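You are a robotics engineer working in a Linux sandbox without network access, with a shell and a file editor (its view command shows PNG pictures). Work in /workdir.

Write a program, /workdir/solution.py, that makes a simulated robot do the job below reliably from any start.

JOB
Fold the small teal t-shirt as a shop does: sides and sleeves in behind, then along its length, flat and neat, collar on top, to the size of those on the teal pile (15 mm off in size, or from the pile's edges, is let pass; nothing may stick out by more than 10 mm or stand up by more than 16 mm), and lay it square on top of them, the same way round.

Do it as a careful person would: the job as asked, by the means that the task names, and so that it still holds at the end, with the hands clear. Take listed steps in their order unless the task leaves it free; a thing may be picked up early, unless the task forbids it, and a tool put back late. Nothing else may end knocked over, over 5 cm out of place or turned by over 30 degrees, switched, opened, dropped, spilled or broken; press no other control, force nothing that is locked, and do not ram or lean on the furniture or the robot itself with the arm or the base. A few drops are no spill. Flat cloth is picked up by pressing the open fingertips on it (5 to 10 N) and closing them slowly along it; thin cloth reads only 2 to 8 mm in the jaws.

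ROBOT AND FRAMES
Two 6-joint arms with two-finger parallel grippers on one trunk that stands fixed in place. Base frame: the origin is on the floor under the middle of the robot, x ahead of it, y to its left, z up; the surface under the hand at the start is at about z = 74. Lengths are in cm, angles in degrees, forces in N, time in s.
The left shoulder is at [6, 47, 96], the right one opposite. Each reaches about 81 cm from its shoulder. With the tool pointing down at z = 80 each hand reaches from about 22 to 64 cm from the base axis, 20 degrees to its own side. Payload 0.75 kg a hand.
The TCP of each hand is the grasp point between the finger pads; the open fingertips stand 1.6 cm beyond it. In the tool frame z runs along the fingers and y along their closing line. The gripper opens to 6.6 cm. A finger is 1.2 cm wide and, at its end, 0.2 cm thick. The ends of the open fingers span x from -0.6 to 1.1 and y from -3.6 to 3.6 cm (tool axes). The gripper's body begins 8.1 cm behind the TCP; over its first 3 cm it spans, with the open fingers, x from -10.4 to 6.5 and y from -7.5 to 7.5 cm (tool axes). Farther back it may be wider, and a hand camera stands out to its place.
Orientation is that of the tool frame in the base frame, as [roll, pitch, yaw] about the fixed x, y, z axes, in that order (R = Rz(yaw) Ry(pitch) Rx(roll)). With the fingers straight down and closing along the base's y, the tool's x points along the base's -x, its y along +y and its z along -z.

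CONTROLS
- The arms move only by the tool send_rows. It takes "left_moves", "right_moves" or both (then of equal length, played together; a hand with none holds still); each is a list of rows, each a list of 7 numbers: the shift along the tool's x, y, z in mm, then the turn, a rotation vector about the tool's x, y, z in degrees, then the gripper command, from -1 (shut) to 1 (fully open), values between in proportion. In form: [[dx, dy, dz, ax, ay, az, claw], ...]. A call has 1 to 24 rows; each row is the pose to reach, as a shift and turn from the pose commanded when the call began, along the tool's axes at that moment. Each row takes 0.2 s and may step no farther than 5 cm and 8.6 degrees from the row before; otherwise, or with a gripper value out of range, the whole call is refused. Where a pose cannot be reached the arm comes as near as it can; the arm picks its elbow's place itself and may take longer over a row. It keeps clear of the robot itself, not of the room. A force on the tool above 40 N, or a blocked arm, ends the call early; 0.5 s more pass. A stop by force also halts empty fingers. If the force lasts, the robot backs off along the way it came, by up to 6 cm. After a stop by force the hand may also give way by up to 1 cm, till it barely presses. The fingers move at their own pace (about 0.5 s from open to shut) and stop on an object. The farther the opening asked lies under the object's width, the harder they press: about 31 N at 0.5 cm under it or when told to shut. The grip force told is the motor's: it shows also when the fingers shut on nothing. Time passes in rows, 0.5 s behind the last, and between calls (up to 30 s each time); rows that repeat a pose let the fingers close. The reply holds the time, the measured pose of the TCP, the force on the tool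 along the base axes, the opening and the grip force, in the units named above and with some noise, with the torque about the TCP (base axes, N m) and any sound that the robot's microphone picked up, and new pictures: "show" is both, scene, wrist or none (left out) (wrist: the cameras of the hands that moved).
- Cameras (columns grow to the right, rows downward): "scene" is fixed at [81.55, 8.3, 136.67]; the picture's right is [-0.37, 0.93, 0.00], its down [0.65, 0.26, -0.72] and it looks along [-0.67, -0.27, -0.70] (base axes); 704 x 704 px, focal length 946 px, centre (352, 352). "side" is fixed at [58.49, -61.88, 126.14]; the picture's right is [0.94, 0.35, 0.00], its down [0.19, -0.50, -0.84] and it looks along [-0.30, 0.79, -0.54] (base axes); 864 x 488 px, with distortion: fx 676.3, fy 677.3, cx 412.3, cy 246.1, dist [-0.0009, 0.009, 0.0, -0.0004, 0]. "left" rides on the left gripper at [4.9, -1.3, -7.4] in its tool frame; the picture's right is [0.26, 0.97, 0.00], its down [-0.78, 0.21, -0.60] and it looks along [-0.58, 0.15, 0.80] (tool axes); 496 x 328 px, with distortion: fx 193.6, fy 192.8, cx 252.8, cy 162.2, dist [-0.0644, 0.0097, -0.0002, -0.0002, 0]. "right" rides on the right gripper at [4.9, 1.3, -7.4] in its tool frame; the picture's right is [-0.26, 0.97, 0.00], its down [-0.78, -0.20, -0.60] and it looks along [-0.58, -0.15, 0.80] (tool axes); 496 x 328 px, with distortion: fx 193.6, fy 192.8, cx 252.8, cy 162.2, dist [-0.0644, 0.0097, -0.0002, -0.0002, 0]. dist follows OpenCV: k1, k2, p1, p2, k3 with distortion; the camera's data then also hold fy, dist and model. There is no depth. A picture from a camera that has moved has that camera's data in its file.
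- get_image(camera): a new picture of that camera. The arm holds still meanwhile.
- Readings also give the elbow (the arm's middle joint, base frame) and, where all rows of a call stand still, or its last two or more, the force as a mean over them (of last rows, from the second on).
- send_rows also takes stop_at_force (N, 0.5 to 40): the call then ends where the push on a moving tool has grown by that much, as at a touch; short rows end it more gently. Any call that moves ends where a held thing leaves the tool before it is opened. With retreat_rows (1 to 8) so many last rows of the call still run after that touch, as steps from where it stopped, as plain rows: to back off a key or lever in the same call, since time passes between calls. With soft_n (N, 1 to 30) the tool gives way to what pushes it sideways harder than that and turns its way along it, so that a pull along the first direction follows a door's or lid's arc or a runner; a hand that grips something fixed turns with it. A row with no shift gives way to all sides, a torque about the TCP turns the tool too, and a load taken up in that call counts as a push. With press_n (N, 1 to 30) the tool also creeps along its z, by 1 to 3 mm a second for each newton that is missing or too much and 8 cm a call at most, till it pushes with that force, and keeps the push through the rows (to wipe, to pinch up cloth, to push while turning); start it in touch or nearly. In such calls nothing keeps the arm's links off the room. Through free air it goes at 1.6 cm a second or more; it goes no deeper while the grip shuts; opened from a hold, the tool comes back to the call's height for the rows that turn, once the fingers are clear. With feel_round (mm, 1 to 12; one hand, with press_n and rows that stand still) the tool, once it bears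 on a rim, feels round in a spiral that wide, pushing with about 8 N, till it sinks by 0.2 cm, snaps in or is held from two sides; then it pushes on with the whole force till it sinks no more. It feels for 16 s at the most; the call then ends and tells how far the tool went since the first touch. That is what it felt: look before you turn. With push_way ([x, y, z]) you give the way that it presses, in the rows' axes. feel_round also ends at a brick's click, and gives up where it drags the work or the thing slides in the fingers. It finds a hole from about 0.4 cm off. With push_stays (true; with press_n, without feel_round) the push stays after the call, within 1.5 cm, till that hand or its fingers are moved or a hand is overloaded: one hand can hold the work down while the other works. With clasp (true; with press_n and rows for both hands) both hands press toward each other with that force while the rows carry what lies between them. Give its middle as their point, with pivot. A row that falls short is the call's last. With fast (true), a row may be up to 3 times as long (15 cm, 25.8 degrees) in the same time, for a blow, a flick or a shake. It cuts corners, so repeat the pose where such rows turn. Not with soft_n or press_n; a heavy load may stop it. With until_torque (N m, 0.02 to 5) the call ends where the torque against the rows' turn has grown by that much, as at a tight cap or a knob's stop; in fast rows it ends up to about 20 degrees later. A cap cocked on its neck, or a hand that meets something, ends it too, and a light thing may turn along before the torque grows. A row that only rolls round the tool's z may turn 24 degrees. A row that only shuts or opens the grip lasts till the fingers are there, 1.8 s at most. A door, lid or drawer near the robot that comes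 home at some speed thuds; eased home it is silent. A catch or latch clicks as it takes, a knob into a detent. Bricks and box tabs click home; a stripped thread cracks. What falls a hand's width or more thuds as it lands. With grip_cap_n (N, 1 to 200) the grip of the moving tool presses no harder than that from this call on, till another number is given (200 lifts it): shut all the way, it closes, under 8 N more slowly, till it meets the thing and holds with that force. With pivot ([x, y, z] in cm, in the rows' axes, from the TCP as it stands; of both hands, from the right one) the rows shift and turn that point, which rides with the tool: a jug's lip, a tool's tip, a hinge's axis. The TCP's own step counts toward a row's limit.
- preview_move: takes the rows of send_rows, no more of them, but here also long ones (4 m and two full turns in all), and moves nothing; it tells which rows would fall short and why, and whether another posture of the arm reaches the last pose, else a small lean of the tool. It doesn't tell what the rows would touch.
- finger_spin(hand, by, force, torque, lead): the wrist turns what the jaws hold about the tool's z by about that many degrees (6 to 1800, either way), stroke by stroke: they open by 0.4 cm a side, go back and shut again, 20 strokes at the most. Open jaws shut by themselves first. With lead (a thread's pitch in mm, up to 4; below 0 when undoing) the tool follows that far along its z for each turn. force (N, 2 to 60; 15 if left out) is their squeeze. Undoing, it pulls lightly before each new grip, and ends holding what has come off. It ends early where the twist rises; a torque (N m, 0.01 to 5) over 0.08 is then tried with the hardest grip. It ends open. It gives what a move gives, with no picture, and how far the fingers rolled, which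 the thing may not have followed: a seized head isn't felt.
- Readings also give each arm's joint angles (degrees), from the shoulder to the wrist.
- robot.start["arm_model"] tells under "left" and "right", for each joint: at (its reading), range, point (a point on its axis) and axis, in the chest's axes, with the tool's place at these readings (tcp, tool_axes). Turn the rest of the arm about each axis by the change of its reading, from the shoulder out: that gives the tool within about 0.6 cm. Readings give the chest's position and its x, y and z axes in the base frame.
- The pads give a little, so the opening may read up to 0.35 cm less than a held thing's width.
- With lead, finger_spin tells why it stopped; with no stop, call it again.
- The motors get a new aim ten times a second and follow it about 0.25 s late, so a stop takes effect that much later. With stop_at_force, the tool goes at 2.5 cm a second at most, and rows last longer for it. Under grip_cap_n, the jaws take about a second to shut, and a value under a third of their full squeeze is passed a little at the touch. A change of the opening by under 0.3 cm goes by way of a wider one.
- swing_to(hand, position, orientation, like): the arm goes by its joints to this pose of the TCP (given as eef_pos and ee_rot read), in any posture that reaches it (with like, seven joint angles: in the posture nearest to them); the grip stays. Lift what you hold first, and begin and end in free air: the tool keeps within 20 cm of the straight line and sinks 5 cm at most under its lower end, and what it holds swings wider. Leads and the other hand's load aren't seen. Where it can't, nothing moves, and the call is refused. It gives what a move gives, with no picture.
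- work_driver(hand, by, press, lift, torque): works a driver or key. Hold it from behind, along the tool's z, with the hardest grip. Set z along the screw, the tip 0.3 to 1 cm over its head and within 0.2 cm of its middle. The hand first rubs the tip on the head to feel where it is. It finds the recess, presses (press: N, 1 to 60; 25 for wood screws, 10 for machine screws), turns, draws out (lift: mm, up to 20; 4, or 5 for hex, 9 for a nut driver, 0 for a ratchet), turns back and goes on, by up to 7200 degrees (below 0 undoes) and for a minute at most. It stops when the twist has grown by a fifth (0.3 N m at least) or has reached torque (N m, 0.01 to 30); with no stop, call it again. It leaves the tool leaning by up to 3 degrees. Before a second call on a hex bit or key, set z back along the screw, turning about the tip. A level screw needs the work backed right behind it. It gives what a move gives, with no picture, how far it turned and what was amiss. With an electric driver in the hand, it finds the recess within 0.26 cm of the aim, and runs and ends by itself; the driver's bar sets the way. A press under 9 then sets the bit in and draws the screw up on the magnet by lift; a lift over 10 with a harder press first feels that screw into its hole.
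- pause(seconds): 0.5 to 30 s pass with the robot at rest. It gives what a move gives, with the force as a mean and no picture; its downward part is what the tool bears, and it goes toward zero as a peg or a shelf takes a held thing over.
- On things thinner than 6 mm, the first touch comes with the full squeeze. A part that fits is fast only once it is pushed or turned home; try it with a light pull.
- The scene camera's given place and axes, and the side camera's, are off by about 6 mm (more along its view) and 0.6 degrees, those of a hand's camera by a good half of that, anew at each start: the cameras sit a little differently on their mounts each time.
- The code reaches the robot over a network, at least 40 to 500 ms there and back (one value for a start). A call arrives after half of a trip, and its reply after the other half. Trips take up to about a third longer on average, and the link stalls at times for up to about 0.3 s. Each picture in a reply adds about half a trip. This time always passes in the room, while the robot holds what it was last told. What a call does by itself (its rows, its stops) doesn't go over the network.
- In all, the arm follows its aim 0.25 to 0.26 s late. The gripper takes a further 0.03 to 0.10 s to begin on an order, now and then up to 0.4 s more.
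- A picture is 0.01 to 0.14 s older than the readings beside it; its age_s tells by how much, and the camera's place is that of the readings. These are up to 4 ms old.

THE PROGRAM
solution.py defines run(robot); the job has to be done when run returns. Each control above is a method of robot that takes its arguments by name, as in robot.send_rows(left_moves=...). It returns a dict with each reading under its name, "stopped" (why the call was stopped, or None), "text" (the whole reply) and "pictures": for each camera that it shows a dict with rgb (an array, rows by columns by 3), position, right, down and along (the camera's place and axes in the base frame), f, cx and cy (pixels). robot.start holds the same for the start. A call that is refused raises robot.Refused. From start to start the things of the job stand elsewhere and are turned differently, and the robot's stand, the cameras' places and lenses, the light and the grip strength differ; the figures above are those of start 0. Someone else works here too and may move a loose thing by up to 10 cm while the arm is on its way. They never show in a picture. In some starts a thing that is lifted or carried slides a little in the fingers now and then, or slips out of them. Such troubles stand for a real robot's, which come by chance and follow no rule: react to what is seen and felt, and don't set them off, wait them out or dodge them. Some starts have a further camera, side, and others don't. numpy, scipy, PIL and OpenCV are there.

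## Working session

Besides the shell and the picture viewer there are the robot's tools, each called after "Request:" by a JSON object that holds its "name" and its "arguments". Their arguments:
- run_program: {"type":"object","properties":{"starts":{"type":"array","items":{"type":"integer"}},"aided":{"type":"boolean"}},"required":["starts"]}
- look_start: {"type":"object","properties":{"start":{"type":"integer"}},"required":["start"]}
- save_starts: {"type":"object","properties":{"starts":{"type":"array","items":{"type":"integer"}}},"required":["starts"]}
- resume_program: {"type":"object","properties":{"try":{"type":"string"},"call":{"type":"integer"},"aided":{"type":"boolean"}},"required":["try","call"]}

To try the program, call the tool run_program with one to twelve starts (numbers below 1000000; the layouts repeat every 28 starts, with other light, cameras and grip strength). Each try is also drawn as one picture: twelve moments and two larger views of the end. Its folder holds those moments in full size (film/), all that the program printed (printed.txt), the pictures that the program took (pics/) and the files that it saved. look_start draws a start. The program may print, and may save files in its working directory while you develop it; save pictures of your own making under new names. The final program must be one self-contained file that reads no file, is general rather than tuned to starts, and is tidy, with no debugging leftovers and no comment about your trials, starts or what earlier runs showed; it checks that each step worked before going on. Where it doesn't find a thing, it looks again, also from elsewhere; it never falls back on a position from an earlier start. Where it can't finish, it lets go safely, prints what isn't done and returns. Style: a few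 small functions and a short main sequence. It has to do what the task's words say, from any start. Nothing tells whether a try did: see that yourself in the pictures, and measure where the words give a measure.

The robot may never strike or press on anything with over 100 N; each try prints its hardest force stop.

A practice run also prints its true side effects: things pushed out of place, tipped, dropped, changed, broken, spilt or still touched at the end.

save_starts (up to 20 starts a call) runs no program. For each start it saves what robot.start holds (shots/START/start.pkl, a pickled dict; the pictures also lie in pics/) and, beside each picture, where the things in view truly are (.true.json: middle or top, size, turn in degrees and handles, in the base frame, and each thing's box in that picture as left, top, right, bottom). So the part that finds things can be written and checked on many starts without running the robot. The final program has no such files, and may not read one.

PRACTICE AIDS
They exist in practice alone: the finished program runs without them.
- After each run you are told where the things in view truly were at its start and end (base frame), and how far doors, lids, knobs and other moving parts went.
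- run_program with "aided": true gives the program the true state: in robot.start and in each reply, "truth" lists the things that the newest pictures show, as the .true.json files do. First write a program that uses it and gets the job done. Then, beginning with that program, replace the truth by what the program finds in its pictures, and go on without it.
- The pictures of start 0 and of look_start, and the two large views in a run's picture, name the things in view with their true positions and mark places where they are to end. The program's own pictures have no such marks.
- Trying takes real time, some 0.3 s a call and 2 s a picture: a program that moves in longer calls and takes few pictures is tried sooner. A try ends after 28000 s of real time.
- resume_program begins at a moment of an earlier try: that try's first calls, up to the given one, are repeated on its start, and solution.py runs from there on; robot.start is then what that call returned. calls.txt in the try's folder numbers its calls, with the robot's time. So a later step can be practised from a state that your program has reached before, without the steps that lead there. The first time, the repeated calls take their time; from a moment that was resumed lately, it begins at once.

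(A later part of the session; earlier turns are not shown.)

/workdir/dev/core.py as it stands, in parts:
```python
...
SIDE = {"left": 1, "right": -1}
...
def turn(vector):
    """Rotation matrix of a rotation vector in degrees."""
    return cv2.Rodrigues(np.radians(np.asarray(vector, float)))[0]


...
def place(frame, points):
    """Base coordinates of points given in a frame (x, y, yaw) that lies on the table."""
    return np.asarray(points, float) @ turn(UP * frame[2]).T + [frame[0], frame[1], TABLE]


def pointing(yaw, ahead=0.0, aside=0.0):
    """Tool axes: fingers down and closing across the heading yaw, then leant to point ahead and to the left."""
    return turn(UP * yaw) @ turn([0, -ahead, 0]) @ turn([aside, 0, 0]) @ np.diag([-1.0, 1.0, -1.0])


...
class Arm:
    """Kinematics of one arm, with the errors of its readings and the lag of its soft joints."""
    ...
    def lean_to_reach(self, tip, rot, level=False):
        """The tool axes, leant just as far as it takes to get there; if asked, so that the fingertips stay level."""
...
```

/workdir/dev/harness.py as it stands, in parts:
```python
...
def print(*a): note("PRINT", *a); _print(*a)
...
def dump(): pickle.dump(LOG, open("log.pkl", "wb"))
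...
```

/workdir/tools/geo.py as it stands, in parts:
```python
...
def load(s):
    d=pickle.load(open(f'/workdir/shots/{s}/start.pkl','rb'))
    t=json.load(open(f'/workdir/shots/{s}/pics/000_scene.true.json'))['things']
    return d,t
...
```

```bash
cd /workdir && python3 - <<'EOF'
import sys,pickle,glob,numpy as np
sys.path[:0]=['dev','tools']
import core as C
from show import loadrun
from geo import load
for s in (0,5,8,20):
    st,t=load(s); a=C.Arm('left',st); print(a.points[1])
    for z in (79,80,81,81.9):
      for level in (True,False):
        for y in np.arange(-5,-30,-0.25):
            try: r=a.lean_to_reach(np.array([46,y,z]),C.pointing(-80,42),level)
            except C.Trouble: print(z,level,'limit y',y,end='; '); break
    print()
P=[]
for d in sorted(glob.glob('runs/02[1-4]_start*')):
    log=pickle.load(open(d+'/log.pkl','rb')); S={l[1]:l for l in log if l[0]=='state'}
    if 'ready' in S: P.append(S.get('truepile',S['ready'])[4]['pile'][:3])
P=np.array(P); print(P.min(0),P.max(0)); q=np.array([C.place(p,(5,3.2,0)) for p in P]); print(np.sort(np.linalg.norm(q[:,:2]-[6,47],axis=1)).round(1))
EOF
NOFIT=1 python3 tools/show.py tmp/a.png 4 300 024 700,707,713,715,718,723,724 'ov:ov stack@24,56,-33,-1,81.7' 'ov:ov stack+@24,56,-33,-1,81.7'
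```

```text
[ 6.01 46.99 95.99]
79 True limit y -16.25; 79 False limit y -18.5; 80 True limit y -17.0; 80 False limit y -19.0; 81 True limit y -17.5; 81 False limit y -19.5; 81.9 True limit y -18.0; 81.9 False limit y -20.0; 
[ 6.   47.   95.99]
79 True limit y -16.25; 79 False limit y -18.5; 80 True limit y -16.75; 80 False limit y -19.0; 81 True limit y -17.5; 81 False limit y -19.5; 81.9 True limit y -17.75; 81.9 False limit y -20.0; 
[ 5.99 47.01 96.  ]
79 True limit y -16.25; 79 False limit y -18.5; 80 True limit y -16.75; 80 False limit y -19.0; 81 True limit y -17.5; 81 False limit y -19.5; 81.9 True limit y -17.75; 81.9 False limit y -20.0; 
[ 5.99 47.   96.  ]
79 True limit y -16.25; 79 False limit y -18.5; 80 True limit y -16.75; 80 False limit y -19.0; 81 True limit y -17.5; 81 False limit y -19.5; 81.9 True limit y -17.75; 81.9 False limit y -20.0; 
[ 34.531018   -18.3432903   -8.44526157] [ 42.47186682 -16.76052123  21.8587432 ]
[69.3 69.8 69.9 69.9 69.9 70.  70.  70.1 70.1 70.1 70.1 70.2 70.2 70.3
 70.3 70.3 70.4 70.5 70.6 70.6 70.6 70.6 70.7 70.7 70.7 70.8 70.8 71.
 71.  71.2 71.2 71.3 71.3 71.3 71.3 71.4 71.4 71.4 71.5 71.5 71.5 71.5
 71.5 71.7 71.9 72.  72.2]
```

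View /workdir/tmp/a.png

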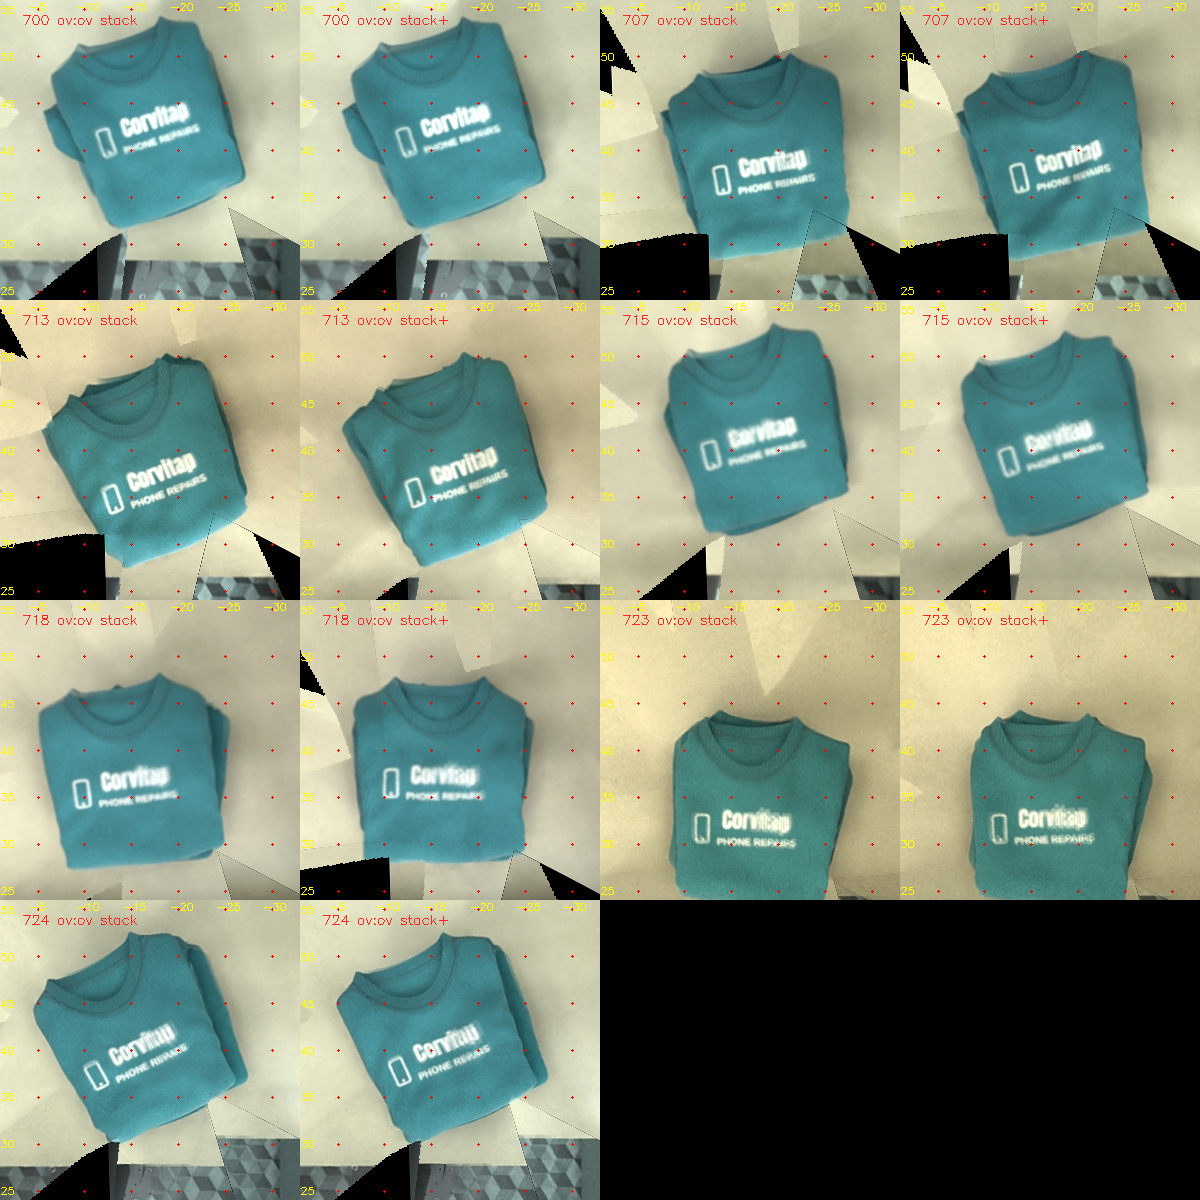

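```bash
cd /workdir && cat tools/hem.py; python3 tools/hem.py 024 700,703,707,709,713,715,718,723 | cut -c1-220; python3 tools/skew.py 024 700,707,718,713 ready,hung,placed,poured,patted
```

```text
"""hem.py RUN starts: inner fingertip relative to the true hem corner at each hem pinch of the side folds"""
import sys,pickle,numpy as np
sys.path[:0]=['/workdir/dev']
import core as C
np.set_printoptions(precision=2,suppress=True,linewidth=200)
rows={'left':[],'right':[]}
for s in sys.argv[2].split(','):
    d=f'/workdir/runs/{sys.argv[1]}_start{s}' if '_' not in s else '/workdir/runs/'+s.replace('_','_start')
    log=pickle.load(open(d+'/log.pkl','rb')); truth=None
    for l in log:
        if l[0]=='call' and l[3].get('truth'): truth=l[3]['truth']
        if l[0]=='state':
            if l[1]=='fit side1': break
            if l[1].startswith(('pressed','pinched')):
                n=l[1].split()[1]; a=C.Arm.__new__(C.Arm); a.__dict__.update(l[3][n]); tip,rot=a.tip()
                if tip[0]>40: continue
                t=[x for x in truth if 'neck' in x][0]; side=-C.SIDE[n]; c=np.array(t['own_corners'][(side+1)//2]); o=np.array(t['own_corners'][(1-side)//2])
                if l[1].startswith('pressed'):
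                    y=rot[:,1]*np.sign(rot[1,1])*side; inner=tip-y*a.gap/2; pre=((inner-c)*[1,-side,1],np.degrees(np.arcsin(-y[2])),np.degrees(np.arccos(-rot[2,2])),o,inner)
                else: rows[n].append(f'{s:>6s} {n} inner(u,in,z) {pre[0]} dip {pre[1]:.1f} lean {pre[2]:.0f} gap {a.gap:.2f} tip moved {((tip-pre[4])*[1,-side,1])[:2]} far corner moved {((o-pre[3])*[1,-side,1])[:2]}')
for n in rows: print('\n'.join(rows[n]))
   700 left inner(u,in,z) [3.62 2.11 0.29] dip 2.1 lean 25 gap 0.17 tip moved [-0.39 -0.5 ] far corner moved [-1.7 -1.9]
   703 left inner(u,in,z) [ 2.22  1.42 -0.16] dip 2.7 lean 30 gap 0.19 tip moved [-0.23 -0.53] far corner moved [-0.7 -1.2]
   707 left inner(u,in,z) [2.98 1.66 0.15] dip 2.2 lean 28 gap 0.17 tip moved [-0.25 -0.61] far corner moved [-0.7 -1. ]
   709 left inner(u,in,z) [4.2  1.53 0.37] dip 2.6 lean 20 gap 0.00 tip moved [-0.2  -0.55] far corner moved [-0.8 -0.8]
   709 left inner(u,in,z) [3.35 2.39 0.42] dip 2.5 lean 20 gap 0.35 tip moved [-0.24 -0.86] far corner moved [-0.6 -0.9]
   713 left inner(u,in,z) [2.81 1.75 0.07] dip 2.4 lean 24 gap 0.17 tip moved [-0.27 -0.86] far corner moved [-0.9 -1.2]
   715 left inner(u,in,z) [2.48 1.75 0.24] dip 2.5 lean 26 gap 0.21 tip moved [-0.21 -0.69] far corner moved [-0.7 -0.9]
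   718 left inner(u,in,z) [1.79 1.83 0.7 ] dip 3.1 lean 29 gap 2.55 tip moved [-0.68 -1.38] far corner moved [0. 0.]
   718 left inner(u,in,z) [1.52 1.07 2.25] dip 2.0 lean 31 gap 0.18 tip moved [ 0.01 -0.36] far corner moved [-0.2 -0.1]
   723 left inner(u,in,z) [2.85 1.62 0.52] dip 2.4 lean 23 gap 0.14 tip moved [-0.24 -0.5 ] far corner moved [-1.3 -1.2]
   700 right inner(u,in,z) [4.59 1.94 0.16] dip 2.4 lean 21 gap 0.23 tip moved [-0.19 -0.49] far corner moved [-0.6 -0.8]
   703 right inner(u,in,z) [2.58 1.62 0.3 ] dip 2.1 lean 22 gap 0.23 tip moved [-0.31 -0.41] far corner moved [-0.5 -0.8]
   707 right inner(u,in,z) [2.82 1.61 0.49] dip 2.5 lean 26 gap 0.21 tip moved [-0.15 -0.46] far corner moved [-0.7 -1.2]
   709 right inner(u,in,z) [3.28 1.93 0.41] dip 2.1 lean 25 gap 0.27 tip moved [-0.33 -0.43] far corner moved [-0.5 -0.7]
   713 right inner(u,in,z) [ 2.63  1.79 -0.21] dip 2.0 lean 24 gap 0.22 tip moved [-0.38 -0.57] far corner moved [-0.5 -0.8]
   715 right inner(u,in,z) [1.46 1.82 0.11] dip 2.3 lean 26 gap 0.34 tip moved [-0.29 -0.69] far corner moved [-0.7 -1. ]
   718 right inner(u,in,z) [3.27 1.75 0.13] dip 2.3 lean 23 gap 0.22 tip moved [-0.24 -0.55] far corner moved [-0.6 -0.9]
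   723 right inner(u,in,z) [2.35 1.16 0.72] dip 2.4 lean 29 gap 0.22 tip moved [-0.15 -0.58] far corner moved [-0.4 -1.1]
700 packet [ 37.6  11.6 173.7   9.4   8.5   9. ] pile [ 42.1 -16.5  24.2]
   ready          L[-11.1  20.1  26. ] R[ -6.8 -25.4  19.8] neck[-18.8  -0.7   0.2] mid[-9.5 -0.1  1.1] hem[-18.9   5.6   0.4][-19.4  -3.2   0.3]
   hung           L[12.6  6.  28.2] R[12.5 -6.  28.9] neck[13.8 -1.9 10.9] mid[12.3 -0.1 21.3] hem[10.4  6.6 12.3][11.4 -5.9 12.2]
   placed         L[-5.8  6.1  7. ] R[-6.2 -5.9  8.4] neck[ 9.7 -1.4  5.6] mid[0.1 0.1 7.6] hem[5.4 9.3 7.4][ 7.4 -5.9  6.7]
   poured         L[-10.    6.2  12.1] R[-9.4 -5.9 13.6] neck[ 9.7 -1.   5.6] mid[-0.2  0.1  7.5] hem[5.7 9.2 7.2][ 7.6 -5.9  6.5]
   patted         L[-1.2  3.7 10.6] R[-1.  -3.4 10.9] neck[10.  -1.3  5.3] mid[-0.2  0.1  7.2] hem[6.1 8.9 6.1][ 7.7 -6.1  6.5]
707 packet [ 37.4  11.2 177.7   9.6   8.8   8.7] pile [ 38.8 -18.   13.5]
   ready          L[-9.8 20.8 25.8] R[-10.5 -25.5  20. ] neck[-18.2  -0.3   0.2] mid[-9.  -0.3  1.1] hem[-18.8   3.4   0.5][-17.7  -3.4   0.5]
   hung           L[12.3  6.  27.6] R[12.4 -6.1 28.5] neck[13.8 -1.4 10.8] mid[12.2 -0.4 21.2] hem[11.3  4.9 11.2][10.2 -5.9 13. ]
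   placed         L[-6.   5.9  7.6] R[-6.2 -5.9  8.2] neck[ 9.5 -0.3  6.3] mid[ 0.1 -0.1  7.6] hem[7.8 7.3 6.6][ 5.9 -6.2  7.2]
   poured         L[-9.9  6.2 12.6] R[-9.5 -6.  13.7] neck[ 9.5 -0.7  6.3] mid[-0.2 -0.2  7.5] hem[7.8 7.1 6.4][ 5.6 -6.6  7. ]
   patted         L[-1.   3.6 10.7] R[-1.3 -3.3 11.2] neck[ 9.6 -0.7  6.3] mid[-0.3 -0.3  7.1] hem[8.  7.2 6.5][ 5.7 -7.2  6.4]
718 packet [ 37.9  12.1 174.6   9.6   9.5   9.3] pile [ 37.7 -15.3   5. ]
   ready          L[-11.1  19.7  26.1] R[-11.6 -26.7  20.2] neck[-17.5   0.4   0.2] mid[-8.4 -0.1  1.1] hem[-18.4   4.4   0.5][-18.5  -3.4   0.4]
   hung           L[12.   6.1 27.8] R[12.4 -6.2 28.8] neck[13.7 -1.  11.6] mid[12.5 -0.4 21.9] hem[11.   3.9 11.8][11.3 -6.  12.6]
   placed         L[-5.7  5.8  8.1] R[-5.9 -5.9  8.3] neck[9.3 1.5 6.3] mid[-0.1  0.6  7.5] hem[8.8 7.4 5.8][ 6.8 -5.4  6.6]
   poured         L[-9.8  6.2 12.7] R[-9.3 -6.  13.7] neck[9.5 1.6 6.3] mid[-0.3  0.7  7.4] hem[8.9 7.4 5.7][ 6.9 -5.4  6.5]
   patted         L[-1.   3.5 11. ] R[-1.4 -3.4 11.3] neck[9.7 1.7 6.3] mid[-0.3  0.7  7.1] hem[9.  7.5 5.7][ 6.9 -5.6  6.5]
713 packet [ 37.3  10.8 174.8   9.7   8.4   8.8] pile [ 39.1 -17.1  24.2]
   ready          L[-10.9  21.5  26.4] R[ -9.5 -25.1  20. ] neck[-17.   -0.2   0.2] mid[-8.4 -0.   1.1] hem[-18.7   3.3   0.2][-19.6  -3.3   0.2]
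   hung           L[12.5  6.  27.7] R[12.5 -6.3 28.5] neck[13.5 -1.5 12.1] mid[12.5 -0.5 21.6] hem[10.9  4.  11.6][11.7 -5.1 11.3]
   placed         L[-6.1  5.8  8.2] R[-6.2 -5.8  8.2] neck[ 8.7 -0.1  7.3] mid[-0.4  0.3  7.5] hem[8.6 6.4 7.3][ 8.9 -4.   6.8]
   poured         L[-9.4  6.  13.5] R[-9.3 -5.9 13.6] neck[ 9.  -0.2  7. ] mid[-0.6  0.2  7.3] hem[8.7 6.4 7.3][ 8.9 -3.9  6.8]
   patted         L[-1.1  3.5 11.1] R[-1.6 -3.1 11.1] neck[ 8.8 -0.   6.6] mid[-0.8  0.3  7.1] hem[8.9 6.9 7.1][ 9.  -3.8  6.6]
```

```bash
cd /workdir && grep -h '!!' runs/024_start*/notes.txt | cut -c1-230 | sed 's/^\[[0-9 s]*\]//' | sort | uniq -c | sort -rn | head -20; for s in 700 718; do echo == $s; sed -n '2,/fit side1/p' runs/024_start$s/notes.txt | cut -c1-250; done
```

```text
      1  !! None ["left hand out of reach, approached as far as the arm can: row 6 (row 6: the arm would meet the robot's body; short by 1.0 cm and 0.0 degrees)"]
      1  !! None ["left hand out of reach, approached as far as the arm can: row 6 (row 6: the arm would meet the robot's body; short by 0.6 cm and 0.0 degrees)"]
      1  !! None ["left hand out of reach, approached as far as the arm can: row 2 (row 2: the arm would meet the robot's body; short by 0.1 cm and 0.0 degrees)"]
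      1  !! None ["left hand out of reach, approached as far as the arm can: row 2 (row 2: the arm would meet the robot's body; short by 0.0 cm and 0.0 degrees)"]
      1  !! None ["left hand out of reach, approached as far as the arm can: row 1 (row 1: the arm would meet the robot's body; short by 0.0 cm and 0.0 degrees)"]
== 700
[37 65s] survey [29.87, -12.81, 1.61] [0.26, 0.23, 0.22, 0.28, 0.2, 0.46, 0.3, 0.29, inf, 0.11, 0.18, 0.2, 0.33, 0.22, 0.33, 0.33, 0.21, 0.15] [1.49, 0.16, -0.27, -3.28, -2.69, -1.41, -0.26, -0.1, 0.08, -0.26, -0.19, -0.05, 0.16, 0.44, -0.4, -0.18] [
[40 130s] dragged t 69.9 l [58.22, 12.74, 74.38] err [-0.28, -1.86, -0.48] gap 3.99 Fz 12.3 r [37.59, 10.19, 74.44] err [0.09, -0.41, 0.2] gap 4.01 Fz 3.3
[41 146s] ov shirt t 72.2 l [58.28, 23.0, 85.58] err [0.06, 1.26, -1.8] gap 4.01 Fz -2.5 r [37.4, 0.88, 88.59] err [-0.18, -0.31, 1.15] gap 4.01 Fz -0.2
[48 158s] fit shirt [26.47, 0.33, -0.72] [0.74] guess [27.05, -0.87, -0.71] start [26.05, 0.13, -0.71]
[54 167s] fit shirt [26.32, 0.12, -0.26] [0.9] guess [27.05, -0.87, -0.71] start [26.05, 0.13, -0.71]
[54 167s] fit shirt t 87.2 l [29.84, 14.19, 100.22] err [-0.16, 0.19, 0.22] gap 6.59 Fz 2.4 r [30.0, -14.2, 100.2] err [0.0, -0.2, 0.2] gap 6.59 Fz 2.7
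[54 167s]       truth [[25.9, -14.4, 74.2], [26.5, 15.4, 74.2], [56.0, 22.9, 74.1], [56.5, -22.7, 74.2]] [64.0, 0.4, 74.2] 74.8
[56 170s] hover right t 93.0 l [28.2, -15.05, 82.4] err [-0.03, -0.44, 0.4] gap 6.59 Fz 1.2 r [53.47, -22.59, 81.74] err [-0.1, 0.1, -0.26] gap 6.59 Fz 2.1
[57 171s] edge shift -0.35
[60 187s] pressed right t 96.8 l [28.21, -15.08, 82.4] err [-0.02, -0.48, 0.4] gap 6.59 Fz 1.3 r [53.68, -22.22, 74.18] err [-0.08, 0.17, -0.72] gap 2.89 Fz 10.8
[60 187s]       truth [[25.9, -14.4, 74.2], [26.5, 15.4, 74.2], [56.0, 22.9, 74.1], [56.6, -22.6, 74.2]] [64.0, 0.5, 74.2] 74.8
[62 214s] pinched right t 99.8 l [28.19, -15.06, 82.32] err [-0.04, -0.45, 0.32] gap 6.59 Fz 1.4 r [54.5, -21.17, 74.21] err [0.74, 1.23, -0.69] gap 0.23 Fz 6.9
[62 214s]       truth [[25.8, -14.4, 74.2], [26.5, 15.4, 74.2], [56.2, 22.6, 74.1], [56.5, -22.5, 74.7]] [64.1, 0.0, 74.2] 75.4
[63 222s] hover left t 101.0 l [27.92, -14.29, 80.41] err [-0.31, 0.31, -1.59] gap 6.59 Fz -4.1 r [54.53, -21.14, 74.23] err [0.77, 1.25, -0.67] gap 0.23 Fz 7.4
[64 223s] edge shift -0.85
[67 255s] pressed left t 104.6 l [28.76, -13.87, 74.34] err [0.1, 0.0, -0.56] gap 2.98 Fz 7.0 r [54.54, -21.1, 74.21] err [0.78, 1.3, -0.69] gap 0.23 Fz 5.9
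[67 255s]       truth [[25.9, -14.7, 74.1], [26.4, 15.4, 74.2], [56.2, 22.6, 74.1], [56.5, -22.5, 74.6]] [64.1, 0.0, 74.2] 75.4
[69 290s] pinched left t 107.7 l [29.13, -13.09, 74.4] err [0.48, 0.79, -0.5] gap 0.17 Fz 7.0 r [54.52, -21.09, 74.21] err [0.76, 1.3, -0.69] gap 0.23 Fz 6.7
[69 290s]       truth [[27.0, -13.3, 74.1], [24.7, 13.5, 74.2], [55.0, 22.0, 74.1], [56.5, -22.4, 74.7]] [63.5, -0.3, 74.2] 75.6
[73 376s] laid t 112.7 l [29.63, -5.25, 75.27] err [0.09, -0.06, 0.27] gap 0.17 Fz -6.7 r [54.98, 2.31, 76.43] err [0.12, 0.37, 0.83] gap 0.23 Fz 2.8
[73 376s]       truth [[27.8, -5.9, 74.9], [24.7, 13.5, 74.2], [55.0, 22.0, 74.1], [56.5, 3.5, 78.0]] [63.4, -0.3, 74.2] 78.5
[75 407s] ov side-1 t 117.6 l [29.43, 17.46, 89.56] err [-0.13, -0.35, 0.56] gap 6.57 Fz -2.6 r [53.37, -15.93, 89.53] err [0.22, -0.34, -0.07] gap 6.59 Fz 0.3
[81 419s] fit side-1 [25.5, -1.72, 1.29, 7.6, 7.61] [0.83] guess [26.32, 0.12, -0.26] start [25.32, 0.12, -0.26]
[81 419s] fit side-1 t 123.6 l [52.86, 11.16, 94.55] err [-0.14, 0.16, -0.45] gap 6.57 Fz -2.7 r [53.05, -11.07, 95.07] err [0.05, -0.07, 0.07] gap 6.59 Fz -3.7
[81 419s]       truth [[27.8, -6.5, 74.8], [24.7, 13.5, 74.2], [55.0, 22.0, 74.1], [55.9, 4.9, 75.8]] [63.4, -0.3, 74.2] 77.5
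[84 428s] hover left t 131.7 l [52.45, 21.59, 81.9] err [0.11, 0.01, -0.1] gap 6.57 Fz 0.0 r [27.85, 13.34, 81.94] err [-0.38, 0.27, -0.06] gap 6.59 Fz 0.1
[85 429s] edge shift -0.3
[88 458s] pressed left t 135.5 l [52.69, 21.14, 74.2] err [0.18, -0.19, -0.7] gap 2.85 Fz 9.8 r [27.86, 13.38, 82.0] err [-0.37, 0.31, -0.0] gap 6.59 Fz -0.1
[88 458s]       truth [[27.8, -6.5, 74.8], [24.7, 13.5, 74.2], [55.1, 21.8, 74.1], [55.9, 4.9, 75.8]] [63.4, -0.4, 74.2] 77.5
[90 504s] pinched left t 138.3 l [53.65, 19.97, 74.31] err [1.14, -1.37, -0.59] gap 0.25 Fz 6.6 r [27.87, 13.39, 81.97] err [-0.36, 0.32, -0.03] gap 6.59 Fz 1.6
[90 504s]       truth [[27.8, -6.5, 74.8], [24.7, 13.5, 74.2], [54.8, 21.9, 74.6], [55.8, 4.9, 75.8]] [63.3, -0.2, 74.2] 77.5
[91 520s] hover right t 139.5 l [53.63, 19.97, 74.26] err [1.13, -1.36, -0.64] gap 0.25 Fz 6.5 r [28.15, 12.86, 81.62] err [-0.08, -0.21, -0.38] gap 6.59 Fz -3.2
[92 523s] edge shift -0.15
[95 587s] pressed right t 143.4 l [53.66, 19.97, 74.28] err [1.16, -1.36, -0.62] gap 0.25 Fz 7.9 r [28.59, 12.94, 74.4] err [0.28, 0.0, -0.5] gap 3.02 Fz 9.3
[95 587s]       truth [[27.8, -6.3, 74.8], [24.8, 13.6, 74.3], [54.8, 21.9, 74.6], [55.8, 4.9, 75.8]] [63.3, -0.2, 74.2] 77.5
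[97 643s] pinched right t 146.4 l [53.69, 19.95, 74.3] err [1.19, -1.39, -0.6] gap 0.25 Fz 7.8 r [29.21, 12.16, 74.44] err [0.9, -0.78, -0.46] gap 0.23 Fz 7.9
[97 643s]       truth [[27.2, -5.5, 74.8], [26.7, 12.6, 74.2], [54.8, 21.9, 74.6], [55.7, 5.0, 75.8]] [63.2, -0.3, 74.2] 77.4
[101 729s] laid t 151.7 l [54.34, -3.4, 77.59] err [0.3, -0.34, 1.19] gap 0.23 Fz 3.2 r [29.41, 2.87, 75.19] err [0.03, -0.19, 0.19] gap 0.23 Fz -6.6
[101 729s]       truth [[27.2, -5.6, 74.8], [27.3, 4.2, 75.3], [56.1, -3.0, 78.0], [55.3, 4.5, 75.5]] [63.2, -0.3, 74.2] 78.9
[103 750s] ov side1 t 156.9 l [52.65, 14.58, 90.48] err [0.28, 0.15, 0.08] gap 6.59 Fz -3.7 r [29.33, -20.01, 89.23] err [-0.13, -0.07, 0.23] gap 6.59 Fz -2.2
[109 762s] fit side1 [25.16, 0.07, -0.92, 8.54, 8.31, 7.26, 8.12] [0.87] guess [25.5, -1.72, 1.29] start [24.48, -0.67, -1.71]
== 718
[37 66s] survey [18.77, -7.99, 1.74] [0.22, 0.35, 0.32, 0.44, 0.42, 0.31, 0.33, 0.34, 0.17, 0.16, 0.19, 0.21, 0.38, 0.24, 0.48, 0.32, 0.24, 0.15] [-2.18, -0.24, -0.08, 7.22, 1.65, -1.27, 0.31, 0.34, 0.19, -0.06, 0.13, -0.0, -0.36, 0.26, -0.07, -0.17]
[40 120s] dragged t 76.2 l [49.72, 13.77, 74.46] err [-0.05, -0.83, -0.04] gap 4.0 Fz 15.1 r [28.99, 10.35, 74.38] err [0.22, -0.25, 0.1] gap 4.0 Fz 5.6
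[41 130s] ov shirt t 78.6 l [49.97, 23.53, 86.87] err [0.25, 0.76, -0.59] gap 4.0 Fz -2.8 r [29.28, 1.08, 87.93] err [0.3, -0.27, 0.55] gap 4.0 Fz -3.0
[48 144s] fit shirt [18.07, 0.03, -0.08] [0.85] guess [18.57, 0.1, -0.61] start [18.57, 0.1, -0.61]
[48 144s] fit shirt t 88.8 l [52.65, 10.98, 95.18] err [-0.35, -0.02, 0.18] gap 6.59 Fz -1.7 r [53.22, -10.98, 95.75] err [0.22, 0.02, 0.75] gap 6.59 Fz -0.4
[48 144s]       truth [[18.8, -14.1, 74.2], [19.6, 15.6, 74.2], [49.3, 23.3, 74.2], [49.4, -22.7, 74.2]] [57.1, 0.4, 74.2] 74.7
[51 195s] dragged t 100.6 l [59.01, 13.2, 74.72] err [-0.47, -0.4, 0.24] gap 4.0 Fz 4.0 r [58.86, -12.26, 74.44] err [-0.63, 0.14, 0.18] gap 4.0 Fz 5.9
[52 207s] ov shirt t 103.0 l [58.87, 22.84, 88.54] err [-0.14, 0.64, 0.82] gap 4.0 Fz -2.0 r [58.78, -21.99, 88.3] err [-0.08, -0.73, 0.85] gap 4.0 Fz -1.4
[58 217s] fit shirt [26.59, -0.05, 0.81] [0.89] guess [26.84, 0.67, -0.84] start [26.84, 0.67, -0.84]
[58 217s] fit shirt t 111.1 l [53.19, 11.24, 95.91] err [0.19, 0.24, 0.91] gap 6.59 Fz -0.8 r [52.94, -11.18, 95.92] err [-0.06, -0.18, 0.92] gap 6.59 Fz -2.2
[58 217s]       truth [[27.6, -14.8, 74.2], [27.0, 15.4, 74.2], [57.5, 23.6, 74.2], [58.2, -22.0, 74.2]] [65.6, 1.0, 74.2] 74.7
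[61 224s] hover right t 120.2 l [28.59, -14.69, 82.07] err [0.06, 0.05, 0.07] gap 6.59 Fz 2.9 r [54.24, -22.4, 81.83] err [-0.03, -0.06, -0.17] gap 6.59 Fz 2.8
[62 225s] edge shift -0.45
[65 240s] pressed right t 124.6 l [28.53, -14.73, 82.04] err [0.0, 0.01, 0.04] gap 6.59 Fz 1.7 r [54.55, -22.06, 74.15] err [0.05, -0.1, -0.75] gap 2.89 Fz 10.5
[65 240s]       truth [[27.6, -14.8, 74.2], [27.0, 15.4, 74.2], [57.5, 23.6, 74.2], [58.2, -21.9, 74.2]] [65.6, 1.0, 74.2] 74.7
[67 273s] pinched right t 128.0 l [28.52, -14.7, 81.92] err [-0.01, 0.05, -0.08] gap 6.59 Fz 2.2 r [55.6, -20.79, 74.24] err [1.1, 1.17, -0.66] gap 0.22 Fz 6.6
[67 273s]       truth [[27.5, -14.8, 74.2], [27.0, 15.4, 74.2], [57.5, 23.6, 74.2], [58.2, -21.5, 74.2]] [65.6, 0.8, 74.2] 75.1
[68 283s] hover left t 129.6 l [28.53, -14.69, 81.94] err [0.0, 0.05, -0.06] gap 6.59 Fz 2.9 r [55.63, -20.77, 74.26] err [1.13, 1.19, -0.64] gap 0.22 Fz 6.4
[69 286s] edge shift -0.35
[70 308s] !! None ["left hand out of reach, approached as far as the arm can: row 6 (row 6: the arm would meet the robot's body; short by 0.6 cm and 0.0 degrees)"]
[71 322s] !! None ["left hand out of reach, approached as far as the arm can: row 2 (row 2: the arm would meet the robot's body; short by 0.0 cm and 0.0 degrees)"]
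[72 325s] pressed left t 133.2 l [28.55, -14.27, 74.82] err [-0.15, 0.17, -0.08] gap 3.0 Fz 2.9 r [55.63, -20.76, 74.24] err [1.13, 1.2, -0.66] gap 0.22 Fz 6.7
[72 325s]       truth [[27.5, -14.8, 74.2], [27.0, 15.4, 74.2], [57.5, 23.6, 74.2], [58.3, -21.4, 74.2]] [65.6, 0.8, 74.2] 75.1
[73 342s] !! None ["left hand out of reach, approached as far as the arm can: row 2 (row 2: the arm would meet the robot's body; short by 0.1 cm and 0.0 degrees)"]
[74 349s] pinched left t 135.0 l [28.61, -14.36, 74.61] err [-0.09, 0.08, -0.29] gap 2.55 Fz 2.9 r [55.63, -20.76, 74.24] err [1.13, 1.2, -0.66] gap 0.22 Fz 6.5
[74 349s]       truth [[27.9, -14.4, 74.1], [27.0, 15.4, 74.2], [57.5, 23.6, 74.2], [58.3, -21.4, 74.2]] [65.6, 0.8, 74.2] 75.1
[77 468s] hover left t 140.5 l [28.84, -14.22, 82.63] err [0.05, 0.05, 0.63] gap 6.59 Fz -4.4 r [55.65, -20.72, 74.26] err [1.15, 1.24, -0.64] gap 0.22 Fz 6.9
[78 472s] edge shift 0.4
[79 501s] !! None ["left hand out of reach, approached as far as the arm can: row 6 (row 6: the arm would meet the robot's body; short by 1.0 cm and 0.0 degrees)"]
[80 513s] !! None ["left hand out of reach, approached as far as the arm can: row 1 (row 1: the arm would meet the robot's body; short by 0.0 cm and 0.0 degrees)"]
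[81 517s] pressed left t 143.9 l [28.55, -15.04, 77.38] err [-0.06, -0.42, 2.48] gap 3.48 Fz 2.7 r [55.66, -20.71, 74.23] err [1.16, 1.25, -0.67] gap 0.22 Fz 7.4
[81 517s]       truth [[27.9, -14.6, 75.2], [26.2, 14.1, 74.2], [56.3, 23.4, 74.1], [58.3, -21.4, 74.2]] [65.2, 0.8, 74.2] 75.4
[83 575s] pinched left t 147.5 l [29.43, -13.89, 74.75] err [0.82, 0.72, -0.15] gap 0.18 Fz 6.0 r [55.66, -20.71, 74.23] err [1.16, 1.25, -0.67] gap 0.22 Fz 6.9
[83 575s]       truth [[29.0, -13.1, 74.1], [26.0, 14.0, 74.2], [56.3, 23.3, 74.2], [58.3, -21.4, 74.2]] [65.1, 0.7, 74.2] 75.1
[87 702s] laid t 153.3 l [29.47, -5.11, 76.21] err [0.06, -0.23, 1.21] gap 0.18 Fz -5.8 r [55.26, 2.37, 75.91] err [0.11, 0.16, 0.31] gap 0.22 Fz 3.3
[87 702s]       truth [[28.9, -5.0, 75.7], [26.1, 14.0, 74.2], [56.3, 23.3, 74.2], [57.6, 2.5, 76.2]] [65.0, 0.8, 74.2] 77.3
[89 723s] ov side-1 t 158.9 l [29.59, 18.11, 89.79] err [0.23, -0.01, 0.79] gap 6.59 Fz -2.9 r [53.42, -15.24, 89.42] err [0.03, 0.11, -0.18] gap 6.59 Fz -0.1
[95 734s] fit side-1 [26.25, -1.49, 2.71, 8.19, 8.21] [0.93] guess [26.59, -0.05, 0.81] start [25.59, -0.05, 0.81]
[95 734s] fit side-1 t 165.6 l [53.01, 11.38, 94.91] err [0.01, 0.38, -0.09] gap 6.59 Fz -3.2 r [52.86, -11.07, 95.35] err [-0.14, -0.07, 0.35] gap 6.59 Fz -2.5
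[95 734s]       truth [[28.6, -4.5, 74.8], [26.1, 14.0, 74.2], [56.3, 23.3, 74.2], [56.9, 5.0, 75.8]] [65.0, 0.8, 74.2] 76.2
[98 744s] hover left t 174.7 l [52.38, 22.64, 81.84] err [-0.12, 0.15, -0.16] gap 6.59 Fz 1.4 r [28.07, 13.54, 82.31] err [-0.16, 0.19, 0.31] gap 6.59 Fz 0.8
[99 745s] edge shift -0.2
[102 778s] pressed left t 179.1 l [52.58, 22.43, 74.45] err [-0.04, 0.11, -0.45] gap 2.85 Fz 7.9 r [28.07, 13.54, 82.27] err [-0.16, 0.19, 0.27] gap 6.59 Fz 0.8
[102 778s]       truth [[28.6, -4.5, 74.8], [26.1, 14.0, 74.2], [56.3, 23.3, 74.2], [56.9, 5.0, 75.8]] [65.0, 0.8, 74.2] 76.2
[104 806s] pinched left t 182.3 l [53.6, 21.17, 74.54] err [0.98, -1.15, -0.36] gap 0.22 Fz 7.2 r [28.08, 13.56, 82.29] err [-0.16, 0.21, 0.29] gap 6.59 Fz 0.9
[104 806s]       truth [[28.6, -4.5, 74.8], [26.0, 14.0, 74.2], [56.3, 22.9, 74.5], [56.8, 5.0, 75.8]] [64.9, 1.0, 74.2] 76.2
[105 817s] hover right t 183.9 l [53.64, 21.15, 74.56] err [1.02, -1.17, -0.34] gap 0.22 Fz 6.9 r [28.15, 13.42, 82.03] err [-0.08, 0.07, 0.03] gap 6.59 Fz 1.3
[106 824s] edge shift -0.1
[109 921s] pressed right t 188.3 l [53.64, 21.13, 74.53] err [1.02, -1.18, -0.37] gap 0.22 Fz 6.3 r [28.65, 13.6, 74.47] err [0.36, 0.33, -0.43] gap 3.0 Fz 8.9
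[109 921s]       truth [[28.6, -4.4, 74.8], [26.2, 14.1, 74.4], [56.3, 22.9, 74.5], [56.8, 5.0, 75.8]] [65.0, 1.0, 74.2] 76.2
[111 987s] pinched right t 191.7 l [53.65, 21.13, 74.53] err [1.03, -1.19, -0.37] gap 0.22 Fz 7.2 r [29.23, 12.89, 74.5] err [0.94, -0.37, -0.4] gap 0.22 Fz 8.1
[111 987s]       truth [[28.0, -3.5, 74.8], [27.5, 13.2, 74.2], [56.3, 22.9, 74.5], [56.6, 5.1, 75.8]] [64.8, 0.9, 74.2] 76.2
[115 1100s] laid t 197.6 l [54.56, -2.22, 76.38] err [-0.21, -0.01, -0.02] gap 0.18 Fz 2.9 r [29.75, 3.28, 75.82] err [0.13, -0.05, 0.82] gap 0.22 Fz -4.8
[115 1100s]       truth [[28.0, -4.0, 74.8], [28.2, 4.7, 75.8], [57.2, -2.2, 77.6], [56.4, 3.1, 75.6]] [64.5, 1.2, 74.2] 77.9
[117 1132s] ov side1 t 203.1 l [52.8, 15.5, 89.48] err [-0.37, 0.24, -0.92] gap 6.59 Fz -5.8 r [30.01, -19.52, 89.43] err [0.25, 0.15, 0.43] gap 6.59 Fz -2.6
[123 1147s] fit side1 [25.54, -0.45, 1.84, 8.86, 8.63, 8.03, 9.32] [0.99] guess [26.25, -1.49, 2.71] start [25.25, -0.49, 2.71]
```

```bash
cd /workdir && cat > tools/body.py <<'EOF'
import sys,glob,pickle,numpy as np
sys.path[:0]=['/workdir/dev']
import core as C
np.set_printoptions(precision=1,suppress=True,linewidth=200,floatmode='fixed',sign=' ')
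R=[]
for d in sorted(glob.glob('/workdir/runs/0[12][0-9]_start*')):
    if int(d.split('/')[-1][:3])<int(sys.argv[1]): continue
    try: log=pickle.load(open(d+'/log.pkl','rb'))
    except Exception: continue
    tag=''
    for l in log:
        if l[0]=='mark': tag=l[1]
        if l[0]=='call' and 'left_eef_pos' in l[3]:
            for n in C.SIDE:
                if n+'_moves' not in l[2]: continue
                r,p,y=l[3][n+'_ee_rot']; rot=C.turn(C.UP*y)@C.turn([0,p,0])@C.turn([r,0,0]); tcp=np.array(l[3][n+'_eef_pos'])
                cam=tcp+rot@[4.9,-1.3*C.SIDE[n],-7.4]
                hit=any("robot's body" in x and x.startswith(n) for x in l[3]['text'].split('\n'))
                R.append((cam[0],hit,d.split('/')[-1],n,tag,cam,tcp,rot))
pickle.dump(R,open('/workdir/tmp/body.pkl','wb'))
R.sort(key=lambda r:r[0]); seen=set()
for i,r in enumerate(R):
    k=r[1:4]
    if (len(seen)<25 or r[1]) and k not in seen: seen.add(k); print('HIT' if r[1] else '   ',*r[2:7],r[7][:,2].round(2)*100,r[7][:,0].round(2)*100)
EOF
python3 tools/body.py 19
```

```text
    022_start343 right pinched right [ 17.0  13.0  90.1] [ 24.1  16.2  85.7] [ 36.0  28.0 -89.0] [-77.0 -46.0 -45.0]
    024_start718 left pinched left [ 18.1 -14.1  87.6] [ 25.8 -17.9  84.9] [ 53.0 -34.0 -78.0] [-62.0  47.0 -63.0]
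HIT 022_start343 right hover right [ 18.7  11.4  82.9] [ 25.8  13.8  78.0] [ 35.0  16.0 -92.0] [-79.0 -48.0 -38.0]
    022_start299 right fit side-1 [ 18.8  11.3  87.7] [ 26.5  13.5  83.7] [ 45.0  15.0 -88.0] [-76.0 -45.0 -47.0]
    023_start633 right fit side-1 [ 19.2  12.4  87.4] [ 26.9  15.2  83.7] [ 47.0  23.0 -85.0] [-73.0 -44.0 -52.0]
    022_start71 right fit side-1 [ 19.3  11.8  88.2] [ 26.7  14.4  84.0] [ 43.0  21.0 -88.0] [-75.0 -46.0 -47.0]
HIT 024_start718 left hover left [ 19.3 -13.0  82.5] [ 27.1 -16.3  79.6] [ 53.0 -27.0 -80.0] [-64.0  49.0 -59.0]
    020_start19 right fit side-1 [ 19.3  10.1  89.0] [ 26.4  12.4  83.9] [ 33.0  13.0 -93.0] [-80.0 -49.0 -36.0]
    021_start25 left fit shirt [ 19.4 -12.0  87.9] [ 26.9 -14.9  83.8] [ 43.0 -23.0 -87.0] [-74.0  46.0 -49.0]
    020_start15 right fit side-1 [ 19.4   8.9  90.0] [ 25.5  11.4  83.9] [ 20.0  10.0 -97.0] [-79.0 -57.0 -22.0]
    022_start55 right fit side-1 [ 19.4  11.1  88.1] [ 26.9  13.6  83.9] [ 43.0  16.0 -89.0] [-74.0 -50.0 -45.0]
HIT 023_start439 right hover right [ 19.4  11.9  82.2] [ 27.2  14.0  78.3] [ 47.0  15.0 -87.0] [-76.0 -43.0 -49.0]
    022_start331 right hover right [ 19.4  11.6  81.3] [ 26.6  14.9  77.1] [ 41.0  21.0 -89.0] [-69.0 -57.0 -45.0]
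HIT 022_start331 right hover right [ 19.4  11.5  80.8] [ 26.6  14.8  76.6] [ 41.0  21.0 -89.0] [-69.0 -57.0 -45.0]
    020_start23 right fit side-1 [ 19.4  11.8  87.7] [ 26.8  15.0  83.7] [ 43.0  23.0 -87.0] [-69.0 -53.0 -49.0]
    023_start439 right fit side-1 [ 19.4  11.4  87.5] [ 27.3  13.7  83.8] [ 49.0  18.0 -85.0] [-75.0 -42.0 -52.0]
    024_start720 right placed [ 19.5 -30.0  93.0] [ 22.6 -22.7  89.0] [ 21.0  44.0 -88.0] [ -8.0 -88.0 -46.0]
    022_start190 right fit side-1 [ 19.5  12.0  88.1] [ 26.9  14.8  83.9] [ 41.0  22.0 -89.0] [-75.0 -47.0 -46.0]
    023_start537 right fit side-1 [ 19.5  12.0  87.7] [ 26.9  15.1  83.8] [ 44.0  24.0 -86.0] [-70.0 -51.0 -50.0]
    021_start27 right fit side-1 [ 19.5   9.5  89.7] [ 26.1  12.0  84.1] [ 28.0  11.0 -95.0] [-78.0 -56.0 -29.0]
    021_start15 left pinched left [ 19.5 -13.3  88.0] [ 26.9 -16.5  84.0] [ 41.0 -31.0 -86.0] [-75.0  42.0 -51.0]
    020_start15 left pinched left [ 19.5 -13.9  87.1] [ 27.2 -17.1  83.8] [ 47.0 -33.0 -82.0] [-73.0  38.0 -57.0]
    021_start3 left fit shirt [ 19.5 -12.3  87.6] [ 27.2 -15.1  83.8] [ 47.0 -22.0 -85.0] [-72.0  46.0 -52.0]
    024_start708 right pinched left [ 19.6  12.2  87.6] [ 26.8  15.4  83.5] [ 40.0  25.0 -88.0] [-72.0 -50.0 -47.0]
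    021_start0 right fit side-1 [ 19.6  10.2  89.0] [ 26.2  12.8  83.6] [ 28.0  16.0 -95.0] [-79.0 -52.0 -32.0]
```

```bash
cd /workdir && python3 - <<'EOF'
import pickle,numpy as np
np.set_printoptions(precision=1,suppress=True,linewidth=200,floatmode='fixed',sign=' ')
R=pickle.load(open('tmp/body.pkl','rb')); R.sort(key=lambda r:r[0]); seen={}
for r in R:
    if r[5][2]<83.5 and r[2:4] not in seen and not r[1] and r[6][2]<78: seen[r[2:4]]=r
for r in list(seen.values())[:14]: print(*r[2:7])
print(np.sort([r[0] for r in seen.values()]).round(1))
EOF
```

```text
022_start343 right hover right [ 19.0  11.3  82.8] [ 26.0  13.8  77.8]
022_start331 right hover right [ 19.4  11.6  81.3] [ 26.6  14.9  77.1]
022_start299 right hover right [ 19.5  11.9  80.7] [ 27.2  14.0  76.5]
021_start3 left hover left [ 19.6 -12.2  80.3] [ 27.2 -15.0  76.4]
023_start439 right pressed right [ 19.6  10.8  79.9] [ 27.4  13.1  76.1]
021_start27 right hover right [ 19.6   9.5  82.9] [ 26.2  11.9  77.4]
023_start665 right hover right [ 19.6  11.7  81.4] [ 26.8  14.6  76.8]
020_start23 right hover right [ 19.7  12.0  80.8] [ 27.0  15.2  76.8]
022_start71 right hover right [ 19.7  11.7  80.9] [ 27.1  14.3  76.5]
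023_start633 right hover right [ 19.7  12.4  80.7] [ 27.4  15.0  76.7]
023_start419 right hover right [ 19.8  11.6  81.0] [ 27.4  13.9  76.9]
022_start55 right hover right [ 19.8  11.1  81.2] [ 27.3  13.7  76.9]
020_start15 right hover right [ 19.8   9.2  82.8] [ 25.8  11.7  76.7]
024_start708 right hover right [ 19.8  12.4  80.7] [ 27.1  15.6  76.5]
[ 19.0  19.4  19.5  19.6  19.6  19.6  19.6  19.7  19.7  19.7  19.8  19.8  19.8  19.8  19.9  19.9  19.9  19.9  19.9  19.9  20.0  20.0  20.0  20.0  20.1  20.1  20.1  20.1  20.1  20.1  20.1  20.2  20.3
  20.3  20.3  20.3  20.3  20.3  20.3  20.3  20.4  20.4  20.4  20.4  20.4  20.4  20.5  20.5  20.5  20.5  20.5  20.5  20.5  20.5  20.6  20.6  20.6  20.6  20.6  20.6  20.6  20.7  20.7  20.7  20.7  20.7
  20.7  20.8  20.8  20.8  20.8  20.8  20.8  20.8  20.9  20.9  20.9  21.0  21.0  21.0  21.0  21.0  21.0  21.1  21.1  21.1  21.1  21.1  21.2  21.2  21.2  21.2  21.3  21.4  21.4  21.4  21.5  21.5  21.5
  21.5  21.7  21.7  21.7  21.9  22.0  22.0  22.0  22.0  22.0  22.0  22.1  22.4  22.5  34.5]
```

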